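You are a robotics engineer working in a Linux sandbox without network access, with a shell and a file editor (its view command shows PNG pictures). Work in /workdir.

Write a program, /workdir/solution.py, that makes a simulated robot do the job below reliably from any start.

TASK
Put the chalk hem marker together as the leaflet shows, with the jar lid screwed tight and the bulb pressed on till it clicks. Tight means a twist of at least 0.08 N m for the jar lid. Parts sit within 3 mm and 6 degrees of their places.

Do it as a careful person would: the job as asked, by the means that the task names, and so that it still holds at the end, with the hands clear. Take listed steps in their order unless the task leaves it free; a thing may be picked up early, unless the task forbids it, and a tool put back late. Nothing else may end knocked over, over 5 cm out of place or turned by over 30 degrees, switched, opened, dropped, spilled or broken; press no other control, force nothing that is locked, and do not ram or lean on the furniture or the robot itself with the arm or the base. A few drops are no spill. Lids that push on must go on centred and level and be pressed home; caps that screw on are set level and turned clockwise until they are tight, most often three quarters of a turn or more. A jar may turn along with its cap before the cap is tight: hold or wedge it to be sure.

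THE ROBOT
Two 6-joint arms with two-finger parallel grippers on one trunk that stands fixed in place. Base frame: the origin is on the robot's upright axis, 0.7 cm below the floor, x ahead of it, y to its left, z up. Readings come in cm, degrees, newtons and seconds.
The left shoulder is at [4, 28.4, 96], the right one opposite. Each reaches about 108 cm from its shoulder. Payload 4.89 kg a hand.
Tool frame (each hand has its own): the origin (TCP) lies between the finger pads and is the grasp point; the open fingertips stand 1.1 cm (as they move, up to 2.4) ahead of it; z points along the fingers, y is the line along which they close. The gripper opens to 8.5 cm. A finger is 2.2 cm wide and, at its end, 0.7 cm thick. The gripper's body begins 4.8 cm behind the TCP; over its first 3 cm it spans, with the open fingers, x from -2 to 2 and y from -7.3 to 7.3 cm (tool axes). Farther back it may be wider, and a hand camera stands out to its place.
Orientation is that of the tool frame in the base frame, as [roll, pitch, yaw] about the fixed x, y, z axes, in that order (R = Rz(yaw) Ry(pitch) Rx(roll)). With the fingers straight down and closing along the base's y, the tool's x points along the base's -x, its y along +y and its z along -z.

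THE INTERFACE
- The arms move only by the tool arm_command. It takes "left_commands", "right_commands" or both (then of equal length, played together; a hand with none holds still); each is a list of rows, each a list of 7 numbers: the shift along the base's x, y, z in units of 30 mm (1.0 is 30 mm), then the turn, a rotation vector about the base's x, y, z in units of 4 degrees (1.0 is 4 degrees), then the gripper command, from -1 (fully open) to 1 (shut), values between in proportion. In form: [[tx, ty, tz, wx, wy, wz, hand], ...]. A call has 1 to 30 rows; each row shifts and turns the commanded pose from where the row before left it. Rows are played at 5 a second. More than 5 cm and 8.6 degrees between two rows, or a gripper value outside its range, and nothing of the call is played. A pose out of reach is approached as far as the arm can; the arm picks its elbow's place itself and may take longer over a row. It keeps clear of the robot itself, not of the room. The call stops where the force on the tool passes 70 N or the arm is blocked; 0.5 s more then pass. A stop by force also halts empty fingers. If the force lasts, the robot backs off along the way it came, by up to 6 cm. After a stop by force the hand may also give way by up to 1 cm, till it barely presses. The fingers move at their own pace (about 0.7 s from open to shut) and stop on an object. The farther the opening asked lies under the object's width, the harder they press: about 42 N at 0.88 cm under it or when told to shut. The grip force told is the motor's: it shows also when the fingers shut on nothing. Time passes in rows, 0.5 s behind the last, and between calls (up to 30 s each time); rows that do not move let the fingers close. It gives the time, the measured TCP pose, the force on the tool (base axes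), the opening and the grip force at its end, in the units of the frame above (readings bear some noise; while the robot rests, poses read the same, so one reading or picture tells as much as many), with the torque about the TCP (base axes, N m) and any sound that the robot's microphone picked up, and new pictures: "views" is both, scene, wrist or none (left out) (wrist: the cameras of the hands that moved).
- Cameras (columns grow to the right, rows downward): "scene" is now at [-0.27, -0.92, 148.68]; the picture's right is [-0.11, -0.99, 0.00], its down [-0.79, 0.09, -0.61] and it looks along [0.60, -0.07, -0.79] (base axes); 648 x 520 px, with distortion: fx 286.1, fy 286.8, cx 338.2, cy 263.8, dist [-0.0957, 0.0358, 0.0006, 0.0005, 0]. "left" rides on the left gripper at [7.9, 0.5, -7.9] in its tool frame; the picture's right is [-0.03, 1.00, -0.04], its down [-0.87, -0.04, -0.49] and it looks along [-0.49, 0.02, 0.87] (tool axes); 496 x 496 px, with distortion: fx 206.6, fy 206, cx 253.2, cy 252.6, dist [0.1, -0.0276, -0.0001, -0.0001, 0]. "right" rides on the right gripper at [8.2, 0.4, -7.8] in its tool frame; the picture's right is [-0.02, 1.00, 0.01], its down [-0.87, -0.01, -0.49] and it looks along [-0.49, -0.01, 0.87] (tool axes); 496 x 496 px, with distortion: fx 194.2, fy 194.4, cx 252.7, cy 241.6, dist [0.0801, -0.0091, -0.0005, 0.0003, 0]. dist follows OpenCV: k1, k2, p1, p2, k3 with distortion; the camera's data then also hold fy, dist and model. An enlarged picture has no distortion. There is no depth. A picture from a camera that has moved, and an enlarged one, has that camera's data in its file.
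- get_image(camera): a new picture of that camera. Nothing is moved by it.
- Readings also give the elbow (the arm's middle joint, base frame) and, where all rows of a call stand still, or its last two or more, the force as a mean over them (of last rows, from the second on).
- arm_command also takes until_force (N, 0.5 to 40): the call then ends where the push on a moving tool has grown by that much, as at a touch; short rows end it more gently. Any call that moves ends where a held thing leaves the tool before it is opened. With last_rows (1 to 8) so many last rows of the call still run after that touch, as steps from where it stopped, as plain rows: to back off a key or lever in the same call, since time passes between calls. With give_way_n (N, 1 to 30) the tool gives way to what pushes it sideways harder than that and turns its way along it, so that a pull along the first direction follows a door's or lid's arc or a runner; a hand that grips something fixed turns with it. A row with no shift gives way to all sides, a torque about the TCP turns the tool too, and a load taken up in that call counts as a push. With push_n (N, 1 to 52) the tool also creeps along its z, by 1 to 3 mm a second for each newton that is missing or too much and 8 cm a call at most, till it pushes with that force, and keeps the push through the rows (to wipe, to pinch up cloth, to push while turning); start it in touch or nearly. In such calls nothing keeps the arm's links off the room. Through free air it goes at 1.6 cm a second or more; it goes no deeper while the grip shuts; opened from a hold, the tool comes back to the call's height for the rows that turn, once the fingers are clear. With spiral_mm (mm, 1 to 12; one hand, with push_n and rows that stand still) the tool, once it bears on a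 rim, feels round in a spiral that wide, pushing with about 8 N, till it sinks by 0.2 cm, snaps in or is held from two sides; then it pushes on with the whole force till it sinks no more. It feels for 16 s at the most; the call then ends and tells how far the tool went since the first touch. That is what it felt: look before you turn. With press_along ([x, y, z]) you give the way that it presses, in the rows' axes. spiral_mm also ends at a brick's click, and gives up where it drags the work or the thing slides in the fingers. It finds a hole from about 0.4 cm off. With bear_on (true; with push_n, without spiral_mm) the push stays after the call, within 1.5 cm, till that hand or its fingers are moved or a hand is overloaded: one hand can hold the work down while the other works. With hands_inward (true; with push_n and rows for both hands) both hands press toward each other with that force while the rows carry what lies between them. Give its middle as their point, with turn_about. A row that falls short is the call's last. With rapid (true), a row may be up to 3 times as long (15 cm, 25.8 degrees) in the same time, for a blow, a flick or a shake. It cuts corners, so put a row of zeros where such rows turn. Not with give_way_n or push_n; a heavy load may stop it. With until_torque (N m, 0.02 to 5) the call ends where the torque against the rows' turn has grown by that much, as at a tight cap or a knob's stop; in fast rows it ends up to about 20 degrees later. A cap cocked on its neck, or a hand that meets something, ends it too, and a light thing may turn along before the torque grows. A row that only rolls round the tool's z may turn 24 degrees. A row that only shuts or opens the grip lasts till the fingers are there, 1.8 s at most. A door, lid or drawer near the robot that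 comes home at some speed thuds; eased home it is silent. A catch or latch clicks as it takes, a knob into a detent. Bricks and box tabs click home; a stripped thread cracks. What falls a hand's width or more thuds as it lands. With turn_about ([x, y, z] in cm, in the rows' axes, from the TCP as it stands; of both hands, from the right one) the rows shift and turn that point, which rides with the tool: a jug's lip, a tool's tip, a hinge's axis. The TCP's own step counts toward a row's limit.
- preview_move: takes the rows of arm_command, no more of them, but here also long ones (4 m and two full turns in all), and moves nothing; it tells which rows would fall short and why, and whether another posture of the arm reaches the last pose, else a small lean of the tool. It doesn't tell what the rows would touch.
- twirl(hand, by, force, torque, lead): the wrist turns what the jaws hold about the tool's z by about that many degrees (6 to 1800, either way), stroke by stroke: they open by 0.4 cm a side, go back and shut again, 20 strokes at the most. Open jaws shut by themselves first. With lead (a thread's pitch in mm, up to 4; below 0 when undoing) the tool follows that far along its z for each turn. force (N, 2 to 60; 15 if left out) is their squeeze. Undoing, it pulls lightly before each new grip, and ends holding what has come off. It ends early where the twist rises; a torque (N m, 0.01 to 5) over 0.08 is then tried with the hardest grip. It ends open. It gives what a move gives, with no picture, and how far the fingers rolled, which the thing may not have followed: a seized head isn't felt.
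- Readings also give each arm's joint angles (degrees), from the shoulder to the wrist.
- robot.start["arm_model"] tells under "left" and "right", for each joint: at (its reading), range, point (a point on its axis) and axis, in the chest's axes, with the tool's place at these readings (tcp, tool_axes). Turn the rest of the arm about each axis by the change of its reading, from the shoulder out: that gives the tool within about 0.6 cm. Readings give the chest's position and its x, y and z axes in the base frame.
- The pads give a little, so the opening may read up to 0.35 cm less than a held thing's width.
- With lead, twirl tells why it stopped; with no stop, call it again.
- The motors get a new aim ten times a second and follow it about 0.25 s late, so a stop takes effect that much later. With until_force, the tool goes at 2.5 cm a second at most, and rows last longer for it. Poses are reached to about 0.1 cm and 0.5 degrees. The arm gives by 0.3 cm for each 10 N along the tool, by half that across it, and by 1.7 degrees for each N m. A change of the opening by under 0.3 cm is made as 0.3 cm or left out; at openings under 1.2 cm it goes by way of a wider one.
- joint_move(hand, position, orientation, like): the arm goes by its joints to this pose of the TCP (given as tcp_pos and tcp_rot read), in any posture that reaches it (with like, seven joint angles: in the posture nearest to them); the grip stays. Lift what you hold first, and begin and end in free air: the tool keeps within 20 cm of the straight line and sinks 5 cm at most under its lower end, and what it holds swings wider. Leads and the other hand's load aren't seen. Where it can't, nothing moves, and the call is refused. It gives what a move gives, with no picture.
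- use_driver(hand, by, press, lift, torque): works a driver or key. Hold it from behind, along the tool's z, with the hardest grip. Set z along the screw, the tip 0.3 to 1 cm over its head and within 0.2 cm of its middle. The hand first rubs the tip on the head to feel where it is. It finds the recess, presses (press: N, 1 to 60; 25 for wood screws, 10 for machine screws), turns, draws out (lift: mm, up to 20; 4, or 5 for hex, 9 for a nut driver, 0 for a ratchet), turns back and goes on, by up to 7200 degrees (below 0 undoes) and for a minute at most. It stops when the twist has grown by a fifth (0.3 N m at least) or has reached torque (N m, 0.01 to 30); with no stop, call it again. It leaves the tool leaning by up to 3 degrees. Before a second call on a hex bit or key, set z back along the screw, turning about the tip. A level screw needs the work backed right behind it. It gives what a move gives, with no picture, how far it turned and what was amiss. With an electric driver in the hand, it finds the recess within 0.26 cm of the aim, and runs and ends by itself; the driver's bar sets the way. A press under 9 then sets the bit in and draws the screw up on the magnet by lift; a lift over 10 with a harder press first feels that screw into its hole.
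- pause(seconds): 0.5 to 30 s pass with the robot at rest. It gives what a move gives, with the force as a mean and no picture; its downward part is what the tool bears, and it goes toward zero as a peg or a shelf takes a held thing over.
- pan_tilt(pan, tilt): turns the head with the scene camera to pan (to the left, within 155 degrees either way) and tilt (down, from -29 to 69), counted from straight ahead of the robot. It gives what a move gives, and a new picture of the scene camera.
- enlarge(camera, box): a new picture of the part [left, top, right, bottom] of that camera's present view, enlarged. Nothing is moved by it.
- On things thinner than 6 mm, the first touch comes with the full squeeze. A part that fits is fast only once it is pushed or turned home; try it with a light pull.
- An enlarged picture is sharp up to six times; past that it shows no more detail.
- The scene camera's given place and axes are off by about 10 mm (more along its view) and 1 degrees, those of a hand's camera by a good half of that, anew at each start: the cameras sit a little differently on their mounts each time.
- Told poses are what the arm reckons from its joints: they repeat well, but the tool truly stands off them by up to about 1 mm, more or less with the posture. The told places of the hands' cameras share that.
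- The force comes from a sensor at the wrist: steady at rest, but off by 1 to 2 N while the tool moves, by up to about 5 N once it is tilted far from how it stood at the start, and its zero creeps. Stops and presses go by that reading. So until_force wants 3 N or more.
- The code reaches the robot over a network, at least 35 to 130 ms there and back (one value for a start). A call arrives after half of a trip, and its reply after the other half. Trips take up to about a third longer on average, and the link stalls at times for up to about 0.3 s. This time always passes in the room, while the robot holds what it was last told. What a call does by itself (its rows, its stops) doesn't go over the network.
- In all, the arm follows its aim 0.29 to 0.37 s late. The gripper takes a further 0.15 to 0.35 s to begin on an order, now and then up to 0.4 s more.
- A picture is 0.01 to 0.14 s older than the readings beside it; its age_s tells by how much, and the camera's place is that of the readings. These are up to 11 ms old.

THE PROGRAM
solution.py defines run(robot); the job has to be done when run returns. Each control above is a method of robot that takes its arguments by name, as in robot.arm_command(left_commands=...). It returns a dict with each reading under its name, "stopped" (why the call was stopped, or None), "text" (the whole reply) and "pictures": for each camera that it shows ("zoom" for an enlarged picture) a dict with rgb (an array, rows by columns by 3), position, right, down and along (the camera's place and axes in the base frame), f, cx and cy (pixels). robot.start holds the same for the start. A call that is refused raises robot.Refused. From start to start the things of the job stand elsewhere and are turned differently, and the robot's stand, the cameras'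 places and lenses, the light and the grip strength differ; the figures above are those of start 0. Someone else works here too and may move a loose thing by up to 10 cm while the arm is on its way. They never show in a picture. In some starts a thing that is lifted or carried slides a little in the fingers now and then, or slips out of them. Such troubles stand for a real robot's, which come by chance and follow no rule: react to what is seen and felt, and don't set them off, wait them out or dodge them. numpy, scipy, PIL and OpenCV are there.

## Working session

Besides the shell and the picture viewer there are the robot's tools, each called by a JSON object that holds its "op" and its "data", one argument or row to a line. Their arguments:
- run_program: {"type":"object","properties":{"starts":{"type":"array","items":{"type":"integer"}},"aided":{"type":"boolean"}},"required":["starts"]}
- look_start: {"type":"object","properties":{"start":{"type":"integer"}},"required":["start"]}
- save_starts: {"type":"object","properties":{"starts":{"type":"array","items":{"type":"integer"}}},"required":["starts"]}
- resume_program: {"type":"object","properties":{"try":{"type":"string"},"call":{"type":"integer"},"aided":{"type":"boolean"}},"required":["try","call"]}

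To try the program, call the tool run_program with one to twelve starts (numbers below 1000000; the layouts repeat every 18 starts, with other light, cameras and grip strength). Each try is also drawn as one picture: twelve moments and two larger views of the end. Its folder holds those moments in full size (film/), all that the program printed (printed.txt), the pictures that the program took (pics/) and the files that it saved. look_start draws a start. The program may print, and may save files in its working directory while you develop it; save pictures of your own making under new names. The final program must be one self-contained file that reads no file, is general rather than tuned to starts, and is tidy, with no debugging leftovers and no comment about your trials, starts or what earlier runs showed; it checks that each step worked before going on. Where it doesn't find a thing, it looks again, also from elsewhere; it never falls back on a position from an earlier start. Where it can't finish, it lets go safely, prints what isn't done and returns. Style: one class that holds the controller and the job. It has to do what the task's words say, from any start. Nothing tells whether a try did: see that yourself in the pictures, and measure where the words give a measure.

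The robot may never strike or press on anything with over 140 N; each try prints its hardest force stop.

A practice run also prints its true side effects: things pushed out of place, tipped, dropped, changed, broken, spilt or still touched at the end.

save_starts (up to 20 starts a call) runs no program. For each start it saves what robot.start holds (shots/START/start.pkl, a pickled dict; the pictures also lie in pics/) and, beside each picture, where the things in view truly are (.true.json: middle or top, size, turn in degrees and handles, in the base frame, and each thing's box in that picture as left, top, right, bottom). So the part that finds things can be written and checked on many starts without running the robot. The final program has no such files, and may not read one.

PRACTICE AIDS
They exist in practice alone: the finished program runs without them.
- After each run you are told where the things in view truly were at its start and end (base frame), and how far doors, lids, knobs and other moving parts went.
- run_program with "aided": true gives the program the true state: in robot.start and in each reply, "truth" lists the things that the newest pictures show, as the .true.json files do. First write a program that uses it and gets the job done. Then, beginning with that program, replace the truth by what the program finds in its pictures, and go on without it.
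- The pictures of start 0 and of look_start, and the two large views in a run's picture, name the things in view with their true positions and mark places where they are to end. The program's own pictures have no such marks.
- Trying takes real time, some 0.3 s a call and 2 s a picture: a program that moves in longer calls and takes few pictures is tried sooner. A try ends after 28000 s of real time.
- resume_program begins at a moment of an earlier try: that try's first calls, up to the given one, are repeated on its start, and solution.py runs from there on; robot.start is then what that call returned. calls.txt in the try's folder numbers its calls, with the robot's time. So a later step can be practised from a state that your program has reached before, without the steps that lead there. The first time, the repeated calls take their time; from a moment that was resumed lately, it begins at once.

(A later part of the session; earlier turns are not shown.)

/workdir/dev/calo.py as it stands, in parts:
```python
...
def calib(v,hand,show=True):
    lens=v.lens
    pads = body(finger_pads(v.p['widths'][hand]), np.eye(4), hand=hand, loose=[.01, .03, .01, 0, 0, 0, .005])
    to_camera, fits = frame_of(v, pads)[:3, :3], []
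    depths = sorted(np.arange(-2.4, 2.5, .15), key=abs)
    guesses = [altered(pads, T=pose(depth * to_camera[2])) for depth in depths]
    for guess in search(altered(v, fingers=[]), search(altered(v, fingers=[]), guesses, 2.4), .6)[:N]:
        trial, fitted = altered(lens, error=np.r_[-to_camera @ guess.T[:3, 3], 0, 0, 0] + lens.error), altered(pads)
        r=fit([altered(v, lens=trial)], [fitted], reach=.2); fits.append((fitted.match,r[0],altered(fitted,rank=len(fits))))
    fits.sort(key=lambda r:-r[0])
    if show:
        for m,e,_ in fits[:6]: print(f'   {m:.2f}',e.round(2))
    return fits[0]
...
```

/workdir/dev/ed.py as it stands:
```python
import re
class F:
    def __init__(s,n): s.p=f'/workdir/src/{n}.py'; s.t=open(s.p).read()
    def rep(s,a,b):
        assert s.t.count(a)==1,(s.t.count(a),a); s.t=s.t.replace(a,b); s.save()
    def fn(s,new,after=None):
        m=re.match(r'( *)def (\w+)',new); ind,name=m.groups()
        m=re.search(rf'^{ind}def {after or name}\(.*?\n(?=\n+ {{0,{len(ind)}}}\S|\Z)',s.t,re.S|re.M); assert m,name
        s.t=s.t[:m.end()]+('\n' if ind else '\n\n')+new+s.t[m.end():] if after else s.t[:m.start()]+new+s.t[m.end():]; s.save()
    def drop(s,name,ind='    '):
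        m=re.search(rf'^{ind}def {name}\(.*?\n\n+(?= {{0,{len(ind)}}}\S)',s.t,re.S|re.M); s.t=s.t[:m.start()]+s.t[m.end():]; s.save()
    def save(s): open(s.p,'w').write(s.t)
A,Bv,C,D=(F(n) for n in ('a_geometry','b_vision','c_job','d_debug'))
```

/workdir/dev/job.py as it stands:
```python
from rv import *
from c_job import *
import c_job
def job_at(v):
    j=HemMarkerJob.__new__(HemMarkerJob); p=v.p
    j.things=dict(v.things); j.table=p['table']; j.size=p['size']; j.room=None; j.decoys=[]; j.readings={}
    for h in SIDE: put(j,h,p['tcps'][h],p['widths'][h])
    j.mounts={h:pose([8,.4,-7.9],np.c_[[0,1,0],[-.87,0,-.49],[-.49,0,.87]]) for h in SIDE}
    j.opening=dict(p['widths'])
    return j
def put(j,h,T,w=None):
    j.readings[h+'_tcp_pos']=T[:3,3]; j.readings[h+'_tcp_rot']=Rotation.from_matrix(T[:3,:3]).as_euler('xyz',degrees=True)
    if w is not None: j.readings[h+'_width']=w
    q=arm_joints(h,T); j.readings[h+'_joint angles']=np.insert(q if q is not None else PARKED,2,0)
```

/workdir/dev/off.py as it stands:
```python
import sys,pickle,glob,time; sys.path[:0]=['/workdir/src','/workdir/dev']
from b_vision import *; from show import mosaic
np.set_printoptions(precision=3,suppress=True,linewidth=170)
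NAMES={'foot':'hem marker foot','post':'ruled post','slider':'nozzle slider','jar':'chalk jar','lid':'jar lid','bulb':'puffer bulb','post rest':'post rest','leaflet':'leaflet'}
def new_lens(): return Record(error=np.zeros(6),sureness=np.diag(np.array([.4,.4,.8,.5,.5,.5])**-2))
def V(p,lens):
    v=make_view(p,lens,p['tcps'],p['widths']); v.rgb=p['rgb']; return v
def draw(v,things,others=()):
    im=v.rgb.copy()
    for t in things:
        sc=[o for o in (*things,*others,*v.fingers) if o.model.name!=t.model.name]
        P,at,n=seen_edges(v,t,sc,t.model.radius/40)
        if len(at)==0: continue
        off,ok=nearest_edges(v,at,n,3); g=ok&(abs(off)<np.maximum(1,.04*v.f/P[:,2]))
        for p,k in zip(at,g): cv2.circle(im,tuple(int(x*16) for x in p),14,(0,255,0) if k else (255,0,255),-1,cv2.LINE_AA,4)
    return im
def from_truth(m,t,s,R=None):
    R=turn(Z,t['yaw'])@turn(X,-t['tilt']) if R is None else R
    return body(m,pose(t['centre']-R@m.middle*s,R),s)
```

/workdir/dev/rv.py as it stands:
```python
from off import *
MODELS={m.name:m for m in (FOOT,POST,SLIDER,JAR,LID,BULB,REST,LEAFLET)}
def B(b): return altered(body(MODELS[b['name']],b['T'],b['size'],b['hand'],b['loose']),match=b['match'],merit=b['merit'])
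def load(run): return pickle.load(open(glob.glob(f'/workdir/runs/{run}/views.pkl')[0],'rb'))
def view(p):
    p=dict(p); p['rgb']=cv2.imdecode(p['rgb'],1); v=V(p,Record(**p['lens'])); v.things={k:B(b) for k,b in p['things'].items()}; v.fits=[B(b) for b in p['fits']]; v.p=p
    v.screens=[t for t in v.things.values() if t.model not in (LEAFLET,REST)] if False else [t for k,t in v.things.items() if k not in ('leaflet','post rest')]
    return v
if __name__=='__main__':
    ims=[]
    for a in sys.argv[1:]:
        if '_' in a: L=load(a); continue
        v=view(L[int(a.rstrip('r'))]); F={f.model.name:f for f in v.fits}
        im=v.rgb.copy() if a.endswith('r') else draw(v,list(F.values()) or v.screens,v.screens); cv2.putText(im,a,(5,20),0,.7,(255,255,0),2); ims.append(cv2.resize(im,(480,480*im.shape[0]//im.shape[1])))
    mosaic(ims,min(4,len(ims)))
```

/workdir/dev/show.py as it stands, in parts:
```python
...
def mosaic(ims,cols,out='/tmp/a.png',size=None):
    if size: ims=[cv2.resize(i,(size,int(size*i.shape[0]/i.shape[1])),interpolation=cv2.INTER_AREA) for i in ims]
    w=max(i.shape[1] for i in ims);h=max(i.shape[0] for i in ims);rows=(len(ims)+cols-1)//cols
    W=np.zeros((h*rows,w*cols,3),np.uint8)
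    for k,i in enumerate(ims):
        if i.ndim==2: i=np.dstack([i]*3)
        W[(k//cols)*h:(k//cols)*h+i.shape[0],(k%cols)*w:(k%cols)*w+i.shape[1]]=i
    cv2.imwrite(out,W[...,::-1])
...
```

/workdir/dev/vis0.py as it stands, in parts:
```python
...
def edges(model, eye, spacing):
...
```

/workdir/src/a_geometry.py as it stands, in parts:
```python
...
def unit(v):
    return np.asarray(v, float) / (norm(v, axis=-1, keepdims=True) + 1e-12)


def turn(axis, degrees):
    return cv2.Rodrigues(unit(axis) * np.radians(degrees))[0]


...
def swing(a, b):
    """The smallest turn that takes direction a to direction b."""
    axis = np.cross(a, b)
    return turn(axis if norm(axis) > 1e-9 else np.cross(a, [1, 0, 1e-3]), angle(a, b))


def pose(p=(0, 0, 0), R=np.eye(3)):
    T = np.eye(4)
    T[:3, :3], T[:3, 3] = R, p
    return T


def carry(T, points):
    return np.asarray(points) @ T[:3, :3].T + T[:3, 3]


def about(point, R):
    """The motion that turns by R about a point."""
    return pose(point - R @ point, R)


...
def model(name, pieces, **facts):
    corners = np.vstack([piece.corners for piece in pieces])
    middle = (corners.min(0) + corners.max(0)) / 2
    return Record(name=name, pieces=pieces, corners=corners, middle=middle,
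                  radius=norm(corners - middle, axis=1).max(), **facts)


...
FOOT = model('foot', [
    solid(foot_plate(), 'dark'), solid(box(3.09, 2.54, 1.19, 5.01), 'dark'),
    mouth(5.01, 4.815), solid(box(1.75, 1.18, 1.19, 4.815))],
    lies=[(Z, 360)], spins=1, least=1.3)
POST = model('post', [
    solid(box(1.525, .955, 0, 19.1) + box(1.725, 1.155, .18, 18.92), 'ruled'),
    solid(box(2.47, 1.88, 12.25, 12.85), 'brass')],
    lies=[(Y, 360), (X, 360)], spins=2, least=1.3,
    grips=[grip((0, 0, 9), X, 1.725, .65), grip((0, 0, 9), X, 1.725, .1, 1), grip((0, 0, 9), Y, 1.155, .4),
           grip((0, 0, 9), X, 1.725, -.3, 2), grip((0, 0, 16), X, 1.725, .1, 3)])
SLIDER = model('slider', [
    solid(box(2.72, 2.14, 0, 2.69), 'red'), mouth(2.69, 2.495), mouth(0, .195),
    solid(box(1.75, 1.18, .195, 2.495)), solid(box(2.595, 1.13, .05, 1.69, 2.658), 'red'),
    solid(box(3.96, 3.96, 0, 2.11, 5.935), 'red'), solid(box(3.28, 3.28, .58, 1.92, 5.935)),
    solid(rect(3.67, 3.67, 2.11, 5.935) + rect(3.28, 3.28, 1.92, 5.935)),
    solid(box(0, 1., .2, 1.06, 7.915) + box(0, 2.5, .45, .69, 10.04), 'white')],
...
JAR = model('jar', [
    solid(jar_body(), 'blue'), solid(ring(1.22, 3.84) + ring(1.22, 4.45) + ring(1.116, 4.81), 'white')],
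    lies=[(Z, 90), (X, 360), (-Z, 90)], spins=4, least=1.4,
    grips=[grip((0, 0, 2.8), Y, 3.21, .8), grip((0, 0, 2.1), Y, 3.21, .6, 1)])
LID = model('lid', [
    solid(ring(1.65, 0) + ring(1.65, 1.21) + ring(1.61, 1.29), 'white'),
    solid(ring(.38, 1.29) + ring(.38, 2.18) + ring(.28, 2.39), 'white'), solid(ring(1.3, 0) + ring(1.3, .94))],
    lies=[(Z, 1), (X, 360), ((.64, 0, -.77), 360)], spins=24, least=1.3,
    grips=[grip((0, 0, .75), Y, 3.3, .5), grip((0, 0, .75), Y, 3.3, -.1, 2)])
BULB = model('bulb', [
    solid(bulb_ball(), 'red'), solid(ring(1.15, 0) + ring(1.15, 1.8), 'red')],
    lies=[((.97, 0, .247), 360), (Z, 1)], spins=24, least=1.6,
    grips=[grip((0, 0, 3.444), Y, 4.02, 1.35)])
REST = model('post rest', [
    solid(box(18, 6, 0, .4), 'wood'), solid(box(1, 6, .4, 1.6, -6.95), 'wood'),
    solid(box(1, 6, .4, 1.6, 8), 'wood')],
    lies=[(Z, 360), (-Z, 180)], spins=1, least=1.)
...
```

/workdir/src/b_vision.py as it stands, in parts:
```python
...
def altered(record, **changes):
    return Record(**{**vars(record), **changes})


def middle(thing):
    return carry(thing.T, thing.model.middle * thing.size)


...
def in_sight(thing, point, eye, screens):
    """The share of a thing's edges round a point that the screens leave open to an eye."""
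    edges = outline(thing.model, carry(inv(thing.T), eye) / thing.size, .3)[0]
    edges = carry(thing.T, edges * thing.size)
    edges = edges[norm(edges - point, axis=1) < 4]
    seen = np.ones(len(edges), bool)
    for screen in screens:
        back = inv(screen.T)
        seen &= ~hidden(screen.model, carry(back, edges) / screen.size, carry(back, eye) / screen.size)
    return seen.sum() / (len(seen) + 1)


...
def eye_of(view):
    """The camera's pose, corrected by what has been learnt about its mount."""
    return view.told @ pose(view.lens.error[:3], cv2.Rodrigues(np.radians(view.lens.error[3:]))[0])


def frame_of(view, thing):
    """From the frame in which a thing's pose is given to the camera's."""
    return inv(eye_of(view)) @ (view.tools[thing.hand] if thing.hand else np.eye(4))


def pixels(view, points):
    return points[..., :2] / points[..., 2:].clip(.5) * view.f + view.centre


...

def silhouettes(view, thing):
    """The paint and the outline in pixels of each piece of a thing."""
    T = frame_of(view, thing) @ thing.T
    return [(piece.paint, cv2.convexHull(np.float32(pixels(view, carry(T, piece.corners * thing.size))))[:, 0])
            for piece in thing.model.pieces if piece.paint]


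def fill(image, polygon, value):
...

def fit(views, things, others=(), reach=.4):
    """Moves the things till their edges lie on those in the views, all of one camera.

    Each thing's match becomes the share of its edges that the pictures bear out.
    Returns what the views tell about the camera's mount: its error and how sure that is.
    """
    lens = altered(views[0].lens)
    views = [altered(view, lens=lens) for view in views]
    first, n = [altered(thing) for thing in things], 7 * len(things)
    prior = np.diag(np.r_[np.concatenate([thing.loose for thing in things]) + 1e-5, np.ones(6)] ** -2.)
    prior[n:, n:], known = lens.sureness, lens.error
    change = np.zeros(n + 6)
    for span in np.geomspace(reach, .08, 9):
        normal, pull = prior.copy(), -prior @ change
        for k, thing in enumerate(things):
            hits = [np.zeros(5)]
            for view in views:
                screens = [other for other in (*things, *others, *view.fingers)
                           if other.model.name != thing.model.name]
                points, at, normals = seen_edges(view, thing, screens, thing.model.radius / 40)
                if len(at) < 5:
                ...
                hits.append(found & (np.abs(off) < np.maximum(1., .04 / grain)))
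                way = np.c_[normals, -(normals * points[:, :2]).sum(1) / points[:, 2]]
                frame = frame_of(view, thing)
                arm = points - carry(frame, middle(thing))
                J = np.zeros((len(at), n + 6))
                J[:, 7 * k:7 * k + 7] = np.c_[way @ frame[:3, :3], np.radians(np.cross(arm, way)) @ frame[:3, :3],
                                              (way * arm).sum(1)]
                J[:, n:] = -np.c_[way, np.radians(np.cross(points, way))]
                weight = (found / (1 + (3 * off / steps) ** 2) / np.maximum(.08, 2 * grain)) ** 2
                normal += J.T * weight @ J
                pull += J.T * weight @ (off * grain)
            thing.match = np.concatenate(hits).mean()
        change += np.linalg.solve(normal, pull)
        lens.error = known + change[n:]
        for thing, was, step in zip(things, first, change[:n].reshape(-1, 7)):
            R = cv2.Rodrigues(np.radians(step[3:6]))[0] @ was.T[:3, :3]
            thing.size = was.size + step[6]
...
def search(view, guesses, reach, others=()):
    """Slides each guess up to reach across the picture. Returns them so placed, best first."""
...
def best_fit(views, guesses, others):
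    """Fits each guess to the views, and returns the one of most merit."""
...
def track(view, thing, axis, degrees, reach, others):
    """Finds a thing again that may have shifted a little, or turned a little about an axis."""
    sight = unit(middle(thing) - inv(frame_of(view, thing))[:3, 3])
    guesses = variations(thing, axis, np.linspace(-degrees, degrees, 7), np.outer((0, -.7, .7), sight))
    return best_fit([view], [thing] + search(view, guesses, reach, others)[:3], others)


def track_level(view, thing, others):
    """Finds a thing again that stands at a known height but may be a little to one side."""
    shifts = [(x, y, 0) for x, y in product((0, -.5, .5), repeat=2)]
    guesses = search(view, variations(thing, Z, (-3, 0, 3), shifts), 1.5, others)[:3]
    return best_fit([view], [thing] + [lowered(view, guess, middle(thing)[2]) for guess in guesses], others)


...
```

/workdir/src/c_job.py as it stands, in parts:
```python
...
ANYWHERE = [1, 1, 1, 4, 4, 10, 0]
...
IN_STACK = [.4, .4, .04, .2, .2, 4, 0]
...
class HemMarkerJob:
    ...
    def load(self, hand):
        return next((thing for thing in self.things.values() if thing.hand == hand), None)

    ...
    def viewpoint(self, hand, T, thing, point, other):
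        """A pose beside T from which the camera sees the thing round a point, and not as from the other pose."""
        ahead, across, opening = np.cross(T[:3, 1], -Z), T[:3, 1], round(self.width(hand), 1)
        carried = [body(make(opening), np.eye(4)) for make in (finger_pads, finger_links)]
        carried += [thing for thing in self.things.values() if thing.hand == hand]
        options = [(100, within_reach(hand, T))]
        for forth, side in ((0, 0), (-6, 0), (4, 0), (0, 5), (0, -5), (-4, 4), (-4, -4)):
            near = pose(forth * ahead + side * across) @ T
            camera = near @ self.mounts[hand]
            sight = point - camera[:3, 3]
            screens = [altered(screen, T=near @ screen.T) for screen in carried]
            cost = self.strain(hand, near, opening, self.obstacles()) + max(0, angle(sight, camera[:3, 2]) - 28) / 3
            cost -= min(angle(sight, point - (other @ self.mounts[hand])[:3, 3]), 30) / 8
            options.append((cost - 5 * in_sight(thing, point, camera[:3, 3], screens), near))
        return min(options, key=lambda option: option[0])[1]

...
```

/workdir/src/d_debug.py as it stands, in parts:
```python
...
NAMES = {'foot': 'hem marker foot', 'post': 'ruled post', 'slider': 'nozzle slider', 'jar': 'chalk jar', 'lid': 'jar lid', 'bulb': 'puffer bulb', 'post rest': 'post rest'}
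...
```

```bash
cd /workdir && grep "foot" runs/016_start124/log.txt | head -8 | cut -c1-170; for r in runs/01[56]*; do echo $r $(grep "note foot" $r/log.txt | sed -n 2p | cut -c1-150); done; grep -A12 TROUBLE runs/016_start120/log.txt | grep lid | cut -c1-180; python dev/rv.py 016_start118 34 40 40r 016_start125 36
```

```text
   8.4 #2 locate foot cpu 0
   8.4 #4   identify v1 foot merit 1.88 match 0.85 [56.7  19.38 77.24] up [-0.01 -0.    1.  ] err [-1.9  -0.42  1.04] tilt 0.4/0 yaw -46.4/-47.0
   8.4 #4   note foot  [57.26 19.54 76.55] match 0.85 size 1.000 err [-1.34 -0.26  0.35] tilt 0.4/0 yaw -46.4/-47.0
  26.5 #13   track v6 foot merit 1.86 match 0.92 [58.39 19.79 76.99] up [-0. -0.  1.] err [-0.21 -0.01  0.79] tilt 0.4/0 yaw -46.7/-47.0
  30.5 #15   track v7 foot merit 1.73 match 0.67 [58.2  19.19 77.21] up [-0. -0.  1.] err [-0.4  -0.61  1.01] tilt 0.4/0 yaw -46.5/-47.0
  36.2 #17   track v8 foot merit 1.78 match 0.87 [58.78 19.79 76.67] up [-0. -0.  1.] err [ 0.18 -0.01  0.47] tilt 0.3/0 yaw -46.5/-47.0
  36.2 #17   note foot  [58.67 19.83 76.96] match 0.61 size 1.013 err [0.07 0.03 0.76] tilt 0.2/0 yaw -46.6/-47.0
 105.4 #51   best_fit v27 foot merit 1.59 match 0.69 [58.1  19.46 76.9 ] up [-0. -0.  1.] err [-0.5  -0.34  0.7 ] tilt 0.3/0 yaw -46.0/-47.0
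runs/015_start108 34.3 #17 note foot [77.62 -5.69 77.03] match 0.86 size 0.987 err [ 0.02 0.01 -0.07] tilt 0.2/0 yaw -6.6/-7.0
runs/015_start110 34.0 #17 note foot [58.44 11.3 75.52] match 0.91 size 1.005 err [ 0.04 -0. 0.02] tilt 0.3/0 yaw -146.5/-147.0
runs/015_start111 34.8 #17 note foot [ 67.52 -15.53 75.57] match 0.83 size 1.003 err [ 0.02 0.07 -0.13] tilt 0.5/0 yaw -174.1/-174.0
runs/015_start113 38.7 #18 note foot [ 64.41 -34.69 77.07] match 0.84 size 1.042 err [-0.09 -0.09 -0.03] tilt 0.4/0 yaw -87.5/-88.0
runs/015_start114 35.2 #17 note foot [53.83 12.69 77.03] match 0.87 size 1.002 err [ 0.03 -0.01 0.13] tilt 0.4/0 yaw 12.4/13.0
runs/015_start115 40.5 #18 note foot [ 68.61 -42.25 76.45] match 0.89 size 0.995 err [ 0.01 0.05 -0.05] tilt 0.5/0 yaw -160.7/-161.0
runs/016_start116 39.7 #21 note foot [43.96 14.93 76.63] match 0.56 size 1.000 err [-2.24 1.23 -0.17] tilt 0.9/0 yaw 44.7/44.0
runs/016_start118 39.9 #18 note foot [55.69 3.18 77. ] match 0.88 size 0.993 err [-0.01 -0.02 -0. ] tilt 0.5/0 yaw -55.8/-56.0
runs/016_start119 33.8 #17 note foot [68.63 8.38 77.36] match 0.90 size 1.045 err [ 0.03 -0.02 0.06] tilt 0.3/0 yaw 166.9/167.0
runs/016_start120 38.5 #18 note foot [48.39 -0.77 75.85] match 0.92 size 0.985 err [-0.01 0.03 0.15] tilt 0.1/0 yaw 167.6/168.0
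runs/016_start122 35.7 #17 note foot [60.07 15.44 75.8 ] match 0.86 size 1.029 err [0.07 0.04 0.1 ] tilt 0.3/0 yaw 130.3/130.0
runs/016_start123 39.1 #18 note foot [57.1 4.79 76.11] match 0.91 size 1.000 err [-0. -0.01 0.11] tilt 0.4/0 yaw -125.6/-125.0
runs/016_start124 36.2 #17 note foot [58.67 19.83 76.96] match 0.61 size 1.013 err [0.07 0.03 0.76] tilt 0.2/0 yaw -46.6/-47.0
runs/016_start125 35.4 #17 note foot [68.9 10.27 76.89] match 0.83 size 0.993 err [-0.1 -0.03 -0.01] tilt 0.7/0 yaw -70.8/-71.0
 300.0 #146 TROUBLE the fingers did not close on the lid as they should 4.72 4.92
 310.2 #152   track v54 lid merit 0.86 match 0.37 [44.84 -0.16 92.09] up [0.04 0.05 1.  ] err [-16.76  13.44  17.69] tilt 3.5/0 yaw 167.6/-121.0
 310.2 #153   track v55 lid merit 0.01 match 0.00 [ 53.51 -16.46  75.1 ] up [0.02 0.02 1.  ] err [-8.09 -2.86  0.7 ] tilt 1.4/0 yaw -8.2/-121.0
 310.2 #153 locate lid  cpu 65
 310.2 #155   identify v57 lid merit 1.57 match 0.73 [ 61.83 -13.64  74.19] up [0. 0. 1.] err [ 0.23 -0.04 -0.21] tilt 0.2/0 yaw -1.8/-121.0
 310.2 #156   identify v58 lid merit 1.43 match 0.74 [59.15 -0.03 74.56] up [-0.  0.  1.] err [-2.45 13.57  0.16] tilt 0.0/0 yaw -0.1/-121.0
 310.2 #157   identify v59 lid merit 0.94 match 0.53 [51.91  0.48 73.91] up [ 0.65 -0.02 -0.76] err [-9.69 14.08 -0.49] tilt 139.5/0 yaw -8.9/-121.0
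 310.2 #159   identify v61 lid merit 0.87 match 0.49 [45.35 -0.1  91.44] up [ 0.64  0.   -0.77] err [-16.25  13.5   17.04] tilt 140.2/0 yaw 0.5/-121.0
```

View /tmp/a.png

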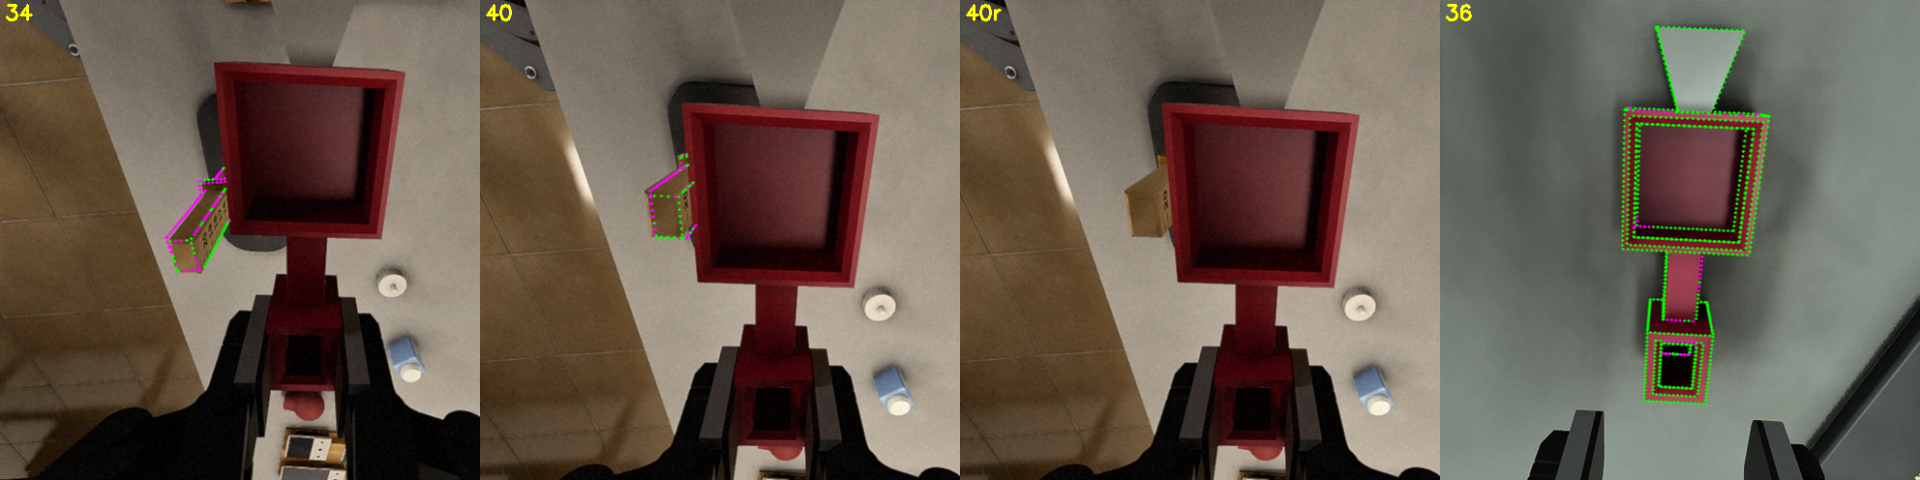

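```bash
cd /workdir/dev && python - <<'E'
from job import *
L=load('016_start118'); ims=[]
for k in (34,40):
    v=view(L[k]); tr=v.p['truth']['ruled post']; print('known',middle(v.things['post'])-tr['centre'],v.p['size'],tr.get('size'),v.p['cam'],v.lens.error)
    for loose in (IN_STACK,[.4,.4,.1,.3,.3,1,0],[.4,.4,.4,.5,.5,1,0]):
        t=track_level(v,altered(v.things['post'],loose=loose),v.screens); print(k,loose,middle(t)-tr['centre'],t.match,t.merit)
    im=draw(v,[t],v.screens)[130:300,130:300]; ims+= [cv2.resize(im,None,fx=2.8,fy=2.8),cv2.resize(v.rgb[130:300,130:300],None,fx=2.8,fy=2.8)]
mosaic(ims,4)
v=view(load('016_start125')[36])
for f in v.fingers: print(f.hand,f.model.name,carry(frame_of(v,f),f.model.corners)[:,2].min(),carry(frame_of(v,f),f.model.corners)[:,2].max())
E
```

```text
known [ 0.151  0.04  -0.063] 0.9925129541421496 [2.4, 1.9, 18.7] right [ 0.284 -0.244  0.669  0.272 -0.51  -0.072]
34 [0.4, 0.4, 0.04, 0.2, 0.2, 4, 0] [-0.16  -0.003 -0.062] 0.37410071942446044 0.9718785261820239
34 [0.4, 0.4, 0.1, 0.3, 0.3, 1, 0] [ 0.155  0.053 -0.064] 0.3333333333333333 0.8951361035478527
34 [0.4, 0.4, 0.4, 0.5, 0.5, 1, 0] [ 0.163  0.047 -0.076] 0.35833333333333334 0.9327354062235718
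known [ 0.151  0.04  -0.063] 0.9925129541421496 [2.4, 1.9, 18.7] right [ 0.284 -0.244  0.669  0.272 -0.51  -0.072]
40 [0.4, 0.4, 0.04, 0.2, 0.2, 4, 0] [ 0.047  0.014 -0.065] 0.38461538461538464 0.6884587249178049
40 [0.4, 0.4, 0.1, 0.3, 0.3, 1, 0] [ 0.048  0.008 -0.076] 0.37362637362637363 0.6810267852157222
40 [0.4, 0.4, 0.4, 0.5, 0.5, 1, 0] [ 0.043 -0.018 -0.148] 0.4175824175824176 0.7245283557695674
left pads -53.563030865697506 -48.189886995816494
left links -59.34410903548792 -48.12218302853857
right pads 8.13776244403449 12.329722610964966
right links 3.678375401324023 12.157625154230619
```

View /tmp/a.png

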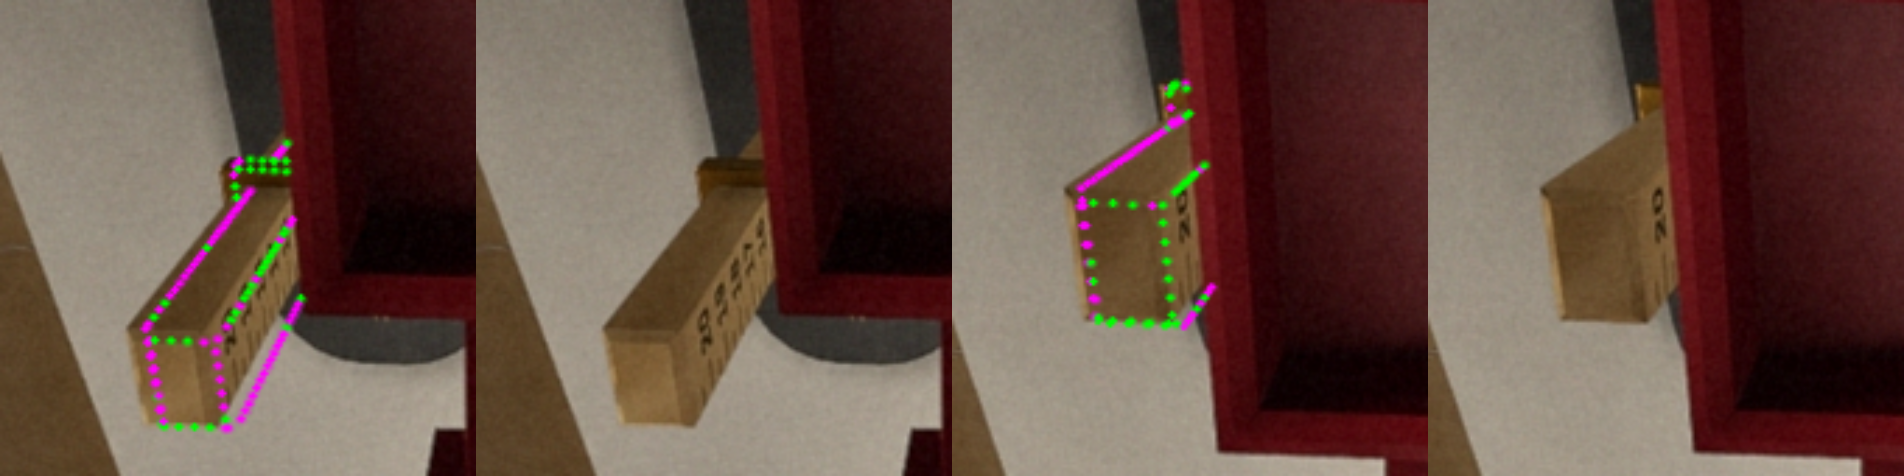

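```bash
cd /workdir/dev && python - <<'E'
from job import *
print([np.ptp(m.corners,axis=0) for m in (FOOT,POST,SLIDER,JAR,LID,BULB)])
for d in sorted(glob.glob('/workdir/runs/01[56]*/views.pkl')):
    run=d.split('/')[-2]; L=load(run); S={}
    for p in L:
        for k,t in p['truth'].items(): S.setdefault(k,t.get('size'))
    print(run[-3:],round(L[-1]['size'],3),[S.get(NAMES[n]) for n in ('foot','post','slider','jar','lid','bulb')], round(max(S[NAMES['foot']])/15.69,3), round(max(S[NAMES['post']])/19.1,3))
L=load('016_start118'); v=view(L[34]); t=altered(v.things['post'],loose=IN_STACK)
e,_=fit([v],[t],v.screens); print(e-v.lens.error, t.match, middle(t)-middle(v.things['post']), np.sqrt(np.diag(inv(v.lens.sureness))))
E
```

```text
[array([15.69,  9.96,  5.01]), array([ 2.47,  1.88, 19.1 ]), array([11.4 ,  3.96,  2.69]), array([3.21, 3.21, 4.81]), array([3.3 , 3.3 , 2.39]), array([4.014, 4.014, 5.742])]
108 0.987 [[15.4, 9.8, 4.8], [2.4, 1.9, 18.6], [11.1, 3.9, 2.6], [3.1, 3.1, 4.7], [3.2, 3.2, 2.3], [3.9, 3.9, 5.6]] 0.982 0.974
110 1.005 [[15.7, 10.0, 5.0], [2.5, 1.9, 19.1], [11.3, 3.9, 2.7], [3.2, 3.2, 4.8], [3.2, 3.2, 2.4], [4.0, 4.0, 5.7]] 1.001 1.0
111 1.003 [[15.6, 10.0, 4.9], [2.5, 1.9, 18.9], [11.3, 3.9, 2.7], [3.2, 3.2, 4.7], [3.2, 3.2, 2.4], [4.0, 4.0, 5.7]] 0.994 0.99
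113 1.042 [[16.4, 10.4, 5.2], [2.6, 2.0, 19.8], [11.8, 4.1, 2.8], [3.3, 3.3, 5.0], [3.4, 3.4, 2.5], [4.2, 4.2, 5.9]] 1.045 1.037
114 1.002 [[15.7, 10.0, 5.0], [2.5, 1.9, 19.1], [11.3, 3.9, 2.7], [3.2, 3.2, 4.8], [3.2, 3.2, 2.4], [4.0, 4.0, 5.7]] 1.001 1.0
115 0.995 [[15.5, 9.8, 4.9], [2.4, 1.9, 18.7], [11.1, 3.9, 2.6], [3.1, 3.1, 4.7], [3.2, 3.2, 2.3], [3.9, 3.9, 5.6]] 0.988 0.979
116 1.0 [[16.1, 10.2, 5.1], [2.5, 1.9, 19.5], [11.6, 4.0, 2.7], [3.3, 3.3, 4.9], [3.3, 3.3, 2.4], [4.1, 4.1, 5.8]] 1.026 1.021
118 0.993 [[15.4, 9.8, 4.9], [2.4, 1.9, 18.7], [11.1, 3.9, 2.6], [3.1, 3.1, 4.7], [3.2, 3.2, 2.3], [3.9, 3.9, 5.6]] 0.982 0.979
119 1.045 [[16.3, 10.4, 5.1], [2.6, 2.0, 19.8], [11.8, 4.1, 2.8], [3.3, 3.3, 4.9], [3.4, 3.4, 2.5], [4.2, 4.2, 5.9]] 1.039 1.037
120 0.985 [[15.5, 9.9, 4.9], [2.4, 1.9, 18.8], [11.2, 3.9, 2.6], [3.2, 3.2, 4.7], [3.2, 3.2, 2.4], [4.0, 4.0, 5.6]] 0.988 0.984
122 1.029 [[16.2, 10.3, 5.1], [2.5, 2.0, 19.6], [11.7, 4.1, 2.7], [3.3, 3.3, 4.9], [3.3, 3.3, 2.4], [4.1, 4.1, 5.9]] 1.033 1.026
123 1.0 [[15.7, 10.0, 5.0], [2.5, 1.9, 19.1], [11.3, 3.9, 2.7], [3.2, 3.2, 4.8], [3.2, 3.2, 2.4], [4.0, 4.0, 5.7]] 1.001 1.0
124 1.013 [[16.5, 10.5, 5.2], [2.6, 2.0, 20.0], [11.9, 4.1, 2.8], [3.4, 3.4, 5.0], [3.4, 3.4, 2.5], [4.2, 4.2, 6.0]] 1.052 1.047
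125 0.993 [[15.5, 9.9, 4.9], [2.4, 1.9, 18.8], [11.2, 3.9, 2.6], [3.2, 3.2, 4.7], [3.2, 3.2, 2.4], [3.9, 3.9, 5.6]] 0.988 0.984
[ 0.001  0.    -0.     0.003 -0.001 -0.002] 0.3360655737704918 [-0.019  0.004 -0.001] [0.032 0.024 0.038 0.104 0.109 0.138]
```

```bash
cd /workdir/dev && python - <<'E'
from job import *
import b_vision
L=load('016_start118'); v=view(L[34]); t=altered(v.things['post'],loose=IN_STACK)
ne=b_vision.nearest_edges
def spy(view,at,n,r):
    o,f=ne(view,at,n,r); print(r,len(at),f.mean().round(2),np.percentile(o*np.sign(n[:,0]),[10,25,50,75,90]).round(1)); return o,f
b_vision.nearest_edges=spy
fit([v],[t],v.screens)
b_vision.nearest_edges=ne
ims=[draw(v,[t],v.screens)]
tr=v.p['truth']['ruled post']; t2=from_truth(POST,tr,.979); ims.append(draw(v,[t2],v.screens)); t2.loose=IN_STACK; fit([v],[t2],v.screens); print(t2.match,middle(t2)-tr['centre']); ims.append(draw(v,[t2],v.screens))
mosaic([cv2.resize(i[150:290,150:290],None,fx=4,fy=4) for i in ims],3)
E
```

```text
8 115 1.0 [-6.  -5.2 -2.6  0.9  2.7]
6 117 1.0 [-4.9 -4.4 -1.5  0.6  2.7]
5 118 0.99 [-4.7 -4.2 -1.2  0.4  2.7]
4 118 0.83 [-4.5 -3.9 -0.2  1.1  2.9]
3 118 0.68 [-2.5 -1.4  0.2  2.6  3.2]
3 117 0.68 [-2.5 -1.1  0.3  2.7  3.3]
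3 117 0.7 [-2.5 -1.   0.4  2.6  3.2]
3 117 0.7 [-2.5 -1.1  0.3  2.5  3.2]
3 117 0.71 [-2.5 -1.   0.4  2.5  3.2]
0.8248175182481752 [-0.088 -0.106  0.006]
```

View /tmp/a.png

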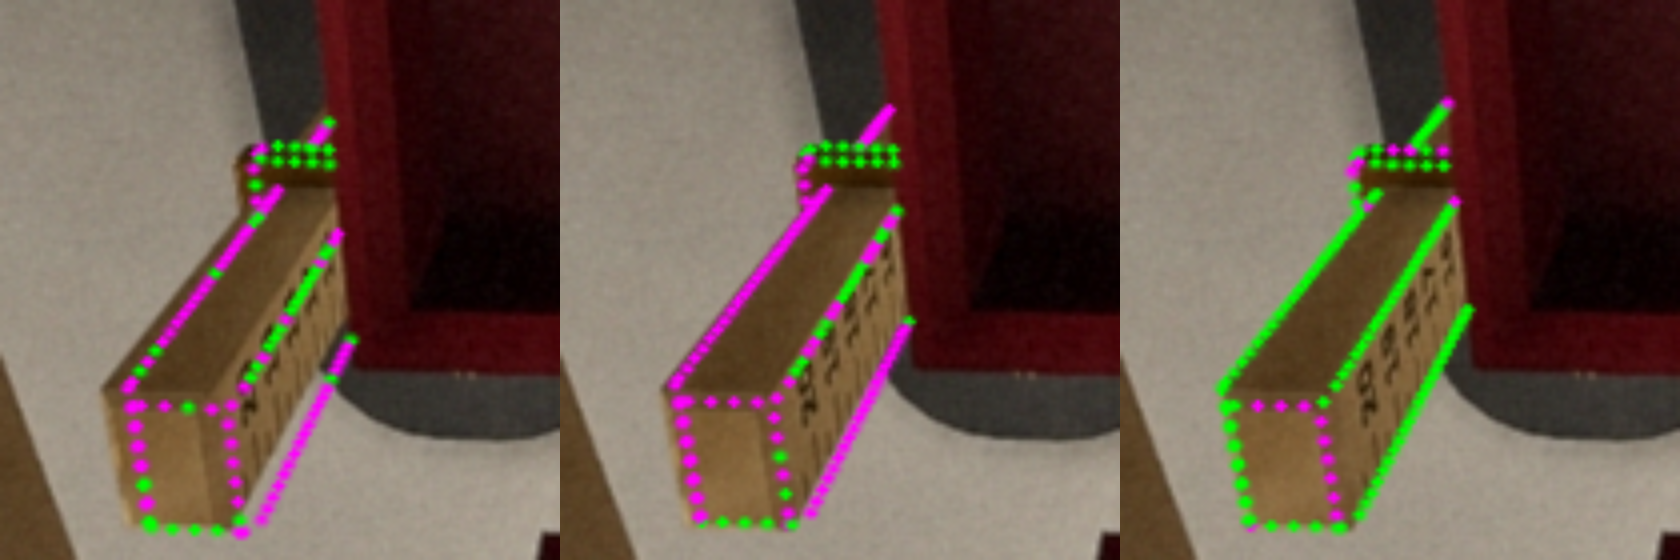

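```bash
cd /workdir/dev && cat > basin.py <<'E'
from job import *
import b_vision, inspect as ins, collections
src=ins.getsource(b_vision.fit)
def variant(sched):
    s=src.replace("for span in np.geomspace(reach, .08, 9):",f"for span, kk in {sched}:").replace("(3 * off / steps)","(kk * off / steps)"); g=dict(vars(b_vision)); exec(s,g); return g['fit']
Vs={'old':b_vision.fit,'k1':variant("zip(np.geomspace(reach,.08,9),np.linspace(1,3,9))"),'k0':variant("zip(np.geomspace(reach,.08,9),[0,.5,1,1.5,2,2.5,3,3,3])"),'k12':variant("zip(np.geomspace(reach*1.3,.08,12),np.linspace(.5,3,12))")}
rng=np.random.default_rng(0); R=collections.defaultdict(list)
for d in sorted(glob.glob('/workdir/runs/01[56]*/views.pkl')):
    L=load(d.split('/')[-2])
    for p in L[::2]:
        if not p['fits'] or p['fits'][-1]['match']<.7: continue
        v=view(p); f=v.fits[-1]
        if f.hand or f.model is REST: continue
        for _ in range(2):
            g=altered(f,T=pose(unit(rng.normal(size=3))*.33)@about(middle(f),turn(Z,rng.normal()*6/f.model.radius))@f.T,loose=ANYWHERE); r=[]
            for n,F in Vs.items():
                t=altered(g); F([v],[t],v.screens); r.append(t.match>f.match-.06)
            R[f.model.name,p['cam']=='scene'].append(r)
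print(list(Vs))
for k in sorted(R): print(k,len(R[k]),np.mean(R[k],0).round(2))
E
time python basin.py
```

```text
['old', 'k1', 'k0', 'k12']
('bulb', False) 26 [0.92 0.92 0.92 0.96]
('bulb', True) 98 [0.9  0.96 0.97 0.97]
('foot', False) 46 [0.22 0.72 0.85 0.96]
('jar', False) 36 [0.36 0.64 0.69 0.78]
('jar', True) 28 [0.54 0.82 0.86 0.86]
('lid', False) 78 [0.67 0.72 0.74 0.71]
('lid', True) 42 [0.64 0.95 0.98 0.98]
('post', False) 70 [0.41 0.71 0.76 0.77]
('post', True) 42 [0.57 0.69 0.69 0.81]
('slider', False) 74 [0.16 0.38 0.58 0.89]
('slider', True) 26 [0.12 0.38 0.77 1.  ]
real	1m25.423s
user	1m24.886s
sys	0m0.292s
```

```bash
cd /workdir/dev && python - <<'E'
from ed import *
Bv.rep("def fit(views, things, others=(), reach=.4):","def fit(views, things, others=(), reach=.5):")
Bv.rep("for span in np.geomspace(reach, .08, 9):","for span, strict in zip(np.geomspace(reach, .08, 12), np.linspace(.4, 3, 12)):")
Bv.rep("(3 * off / steps)","(strict * off / steps)")
Bv.fn('''def silhouettes(view, thing):
    """The paint and the outline in pixels of each piece of a thing that is before the camera."""
    T = frame_of(view, thing) @ thing.T
    pieces = [(piece.paint, carry(T, piece.corners * thing.size)) for piece in thing.model.pieces if piece.paint]
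    return [(paint, cv2.convexHull(np.float32(pixels(view, corners)))[:, 0])
            for paint, corners in pieces if corners[:, 2].min() > 1]
''')
Bv.fn('''def resized(view, thing, size):
    """A thing of another size that looks just the same in this view."""
    eye = eye_of(view)[:3, 3]
    return altered(thing, size=size, T=pose(eye + (thing.T[:3, 3] - eye) * size / thing.size, thing.T[:3, :3]))


def levelled(thing):
    return altered(thing, T=about(middle(thing), swing(thing.T[:3, 2], Z)) @ thing.T)
''',after='lowered')
Bv.rep("edges = edges[norm(edges - point, axis=1) < 4]","edges = edges[norm(edges - point, axis=1) < 7.5]")
C.rep('''            guesses = [altered(pads, T=pose(depth * to_camera[2])) for depth in depths]
            for guess in [pads] if lens.checks else search(altered(view, fingers=[]), guesses, 2)[:14]:
                trial, fitted = altered(lens, error=np.r_[-to_camera @ guess.T[:3, 3], 0, 0, 0] + lens.error), altered(pads)
''','''            guesses = [altered(pads, T=pose(depth * to_camera[2])) for depth in np.arange(-2.7, 2.8, .15)]
            for reach in (2.4, .6):
                guesses = search(altered(view, fingers=[]), guesses, reach)
            for guess in [pads] if lens.checks else guesses:
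                trial = altered(lens, error=np.r_[-to_camera @ guess.T[:3, 3], 0, 0, 0] + lens.error)
                fitted = altered(pads)
''')
C.rep("            depths = sorted(np.arange(-2.4, 2.5, .15), key=abs)\n","")
C.rep("for forth, side in ((0, 0), (-6, 0), (4, 0), (0, 5), (0, -5), (-4, 4), (-4, -4)):","for forth, side in ((0, 0), (-6, 0), (4, 0), (0, 5), (0, -5), (-4, 4), (-4, -4), (-2, 8), (-2, -8)):")
E
cat > foot.py <<'E'
from job import *
for d in sorted(glob.glob('/workdir/runs/01[56]*/views.pkl')):
    run=d.split('/')[-2]; L=load(run)
    ks=[k for k,p in enumerate(L) if p['cam']!='scene' and p['fits'] and p['fits'][0]['name']=='foot'][:3]
    vs=[view(L[k]) for k in ks]
    for v in vs: v.lens=vs[0].lens
    tr=vs[0].p['truth'][NAMES['foot']]; t0=time.time()
    afar=altered(levelled(vs[0].things['foot']),loose=[2,2,2,0,0,10,.02])
    near=[track(v,afar,Z,6,5,[]) for v in vs]
    i=int(np.argmax([f.merit for f in near]))
    foot=best_fit(vs,[resized(vs[i],near[i],s) for s in np.arange(.91,1.1,.03)],[])
    e,_=fit(vs,[foot],reach=.2)
    print(run[-3:],[round(f.match,2) for f in near],f'{foot.match:.2f} size {foot.size:.3f} / {(tr["size"][0]+tr["size"][1])/(15.69+9.96):.3f}',(middle(foot)-tr['centre']).round(2),(e-vs[0].lens.error).round(2),f'{time.time()-t0:.1f}')
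E
python foot.py
```

```text
108 [np.float64(0.84), np.float64(0.88), np.float64(0.84)] 0.86 size 0.987 / 0.982 [ 0.02  0.   -0.07] [ 0.   -0.05 -0.02 -0.19  0.11  0.06] 1.7
110 [np.float64(0.89), np.float64(0.88), np.float64(0.95)] 0.91 size 1.005 / 1.002 [ 0.04 -0.    0.01] [ 0.01 -0.04 -0.   -0.16 -0.1   0.01] 1.7
111 [np.float64(0.82), np.float64(0.74), np.float64(0.91)] 0.85 size 1.002 / 0.998 [ 0.01  0.07 -0.12] [-0.01 -0.02 -0.   -0.08  0.06  0.  ] 1.7
113 [np.float64(0.81), np.float64(0.82), np.float64(0.85)] 0.84 size 1.043 / 1.045 [-0.1  -0.1  -0.05] [-0.   -0.09  0.03 -0.55  0.01  0.05] 1.7
114 [np.float64(0.91), np.float64(0.89), np.float64(0.88)] 0.88 size 1.002 / 1.002 [ 0.03 -0.01  0.12] [ 0.01 -0.01  0.01 -0.05 -0.05 -0.  ] 1.8
115 [np.float64(0.9), np.float64(0.91), np.float64(0.93)] 0.91 size 0.994 / 0.986 [ 0.01  0.06 -0.02] [ 0.   -0.    0.   -0.03  0.05  0.02] 1.7
116 [np.float64(0.91), np.float64(0.87), np.float64(0.86)] 0.88 size 1.031 / 1.025 [ 0.06 -0.18 -0.16] [-0.01  0.   -0.04  0.08  0.01  0.05] 1.9
118 [np.float64(0.87), np.float64(0.9), np.float64(0.86)] 0.88 size 0.983 / 0.982 [-0.03 -0.02  0.16] [ 0.   -0.    0.   -0.01  0.    0.  ] 1.9
119 [np.float64(0.87), np.float64(0.94), np.float64(0.92)] 0.90 size 1.046 / 1.041 [ 0.03 -0.02  0.06] [-0.02 -0.02  0.   -0.1   0.15  0.04] 1.7
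120 [np.float64(0.87), np.float64(0.93), np.float64(0.95)] 0.92 size 0.984 / 0.990 [-0.01  0.03  0.17] [ 0.01 -0.03  0.01 -0.19  0.03  0.03] 1.7
122 [np.float64(0.87), np.float64(0.88), np.float64(0.9)] 0.87 size 1.029 / 1.033 [0.07 0.05 0.1 ] [-0.01 -0.05  0.02 -0.3  -0.04 -0.04] 2.0
123 [np.float64(0.91), np.float64(0.91), np.float64(0.91)] 0.92 size 0.999 / 1.002 [-0.01 -0.01  0.12] [-0.01 -0.   -0.    0.02 -0.07 -0.06] 2.0
124 [np.float64(0.92), np.float64(0.92), np.float64(0.88)] 0.91 size 1.050 / 1.053 [0.11 0.05 0.04] [-0.01 -0.06  0.02 -0.32  0.07  0.05] 1.9
125 [np.float64(0.4), np.float64(0.26), np.float64(0.89)] 0.88 size 0.995 / 0.990 [-0.1  -0.03 -0.04] [-0.02  0.01 -0.03  0.14 -0.15 -0.03] 1.7
```

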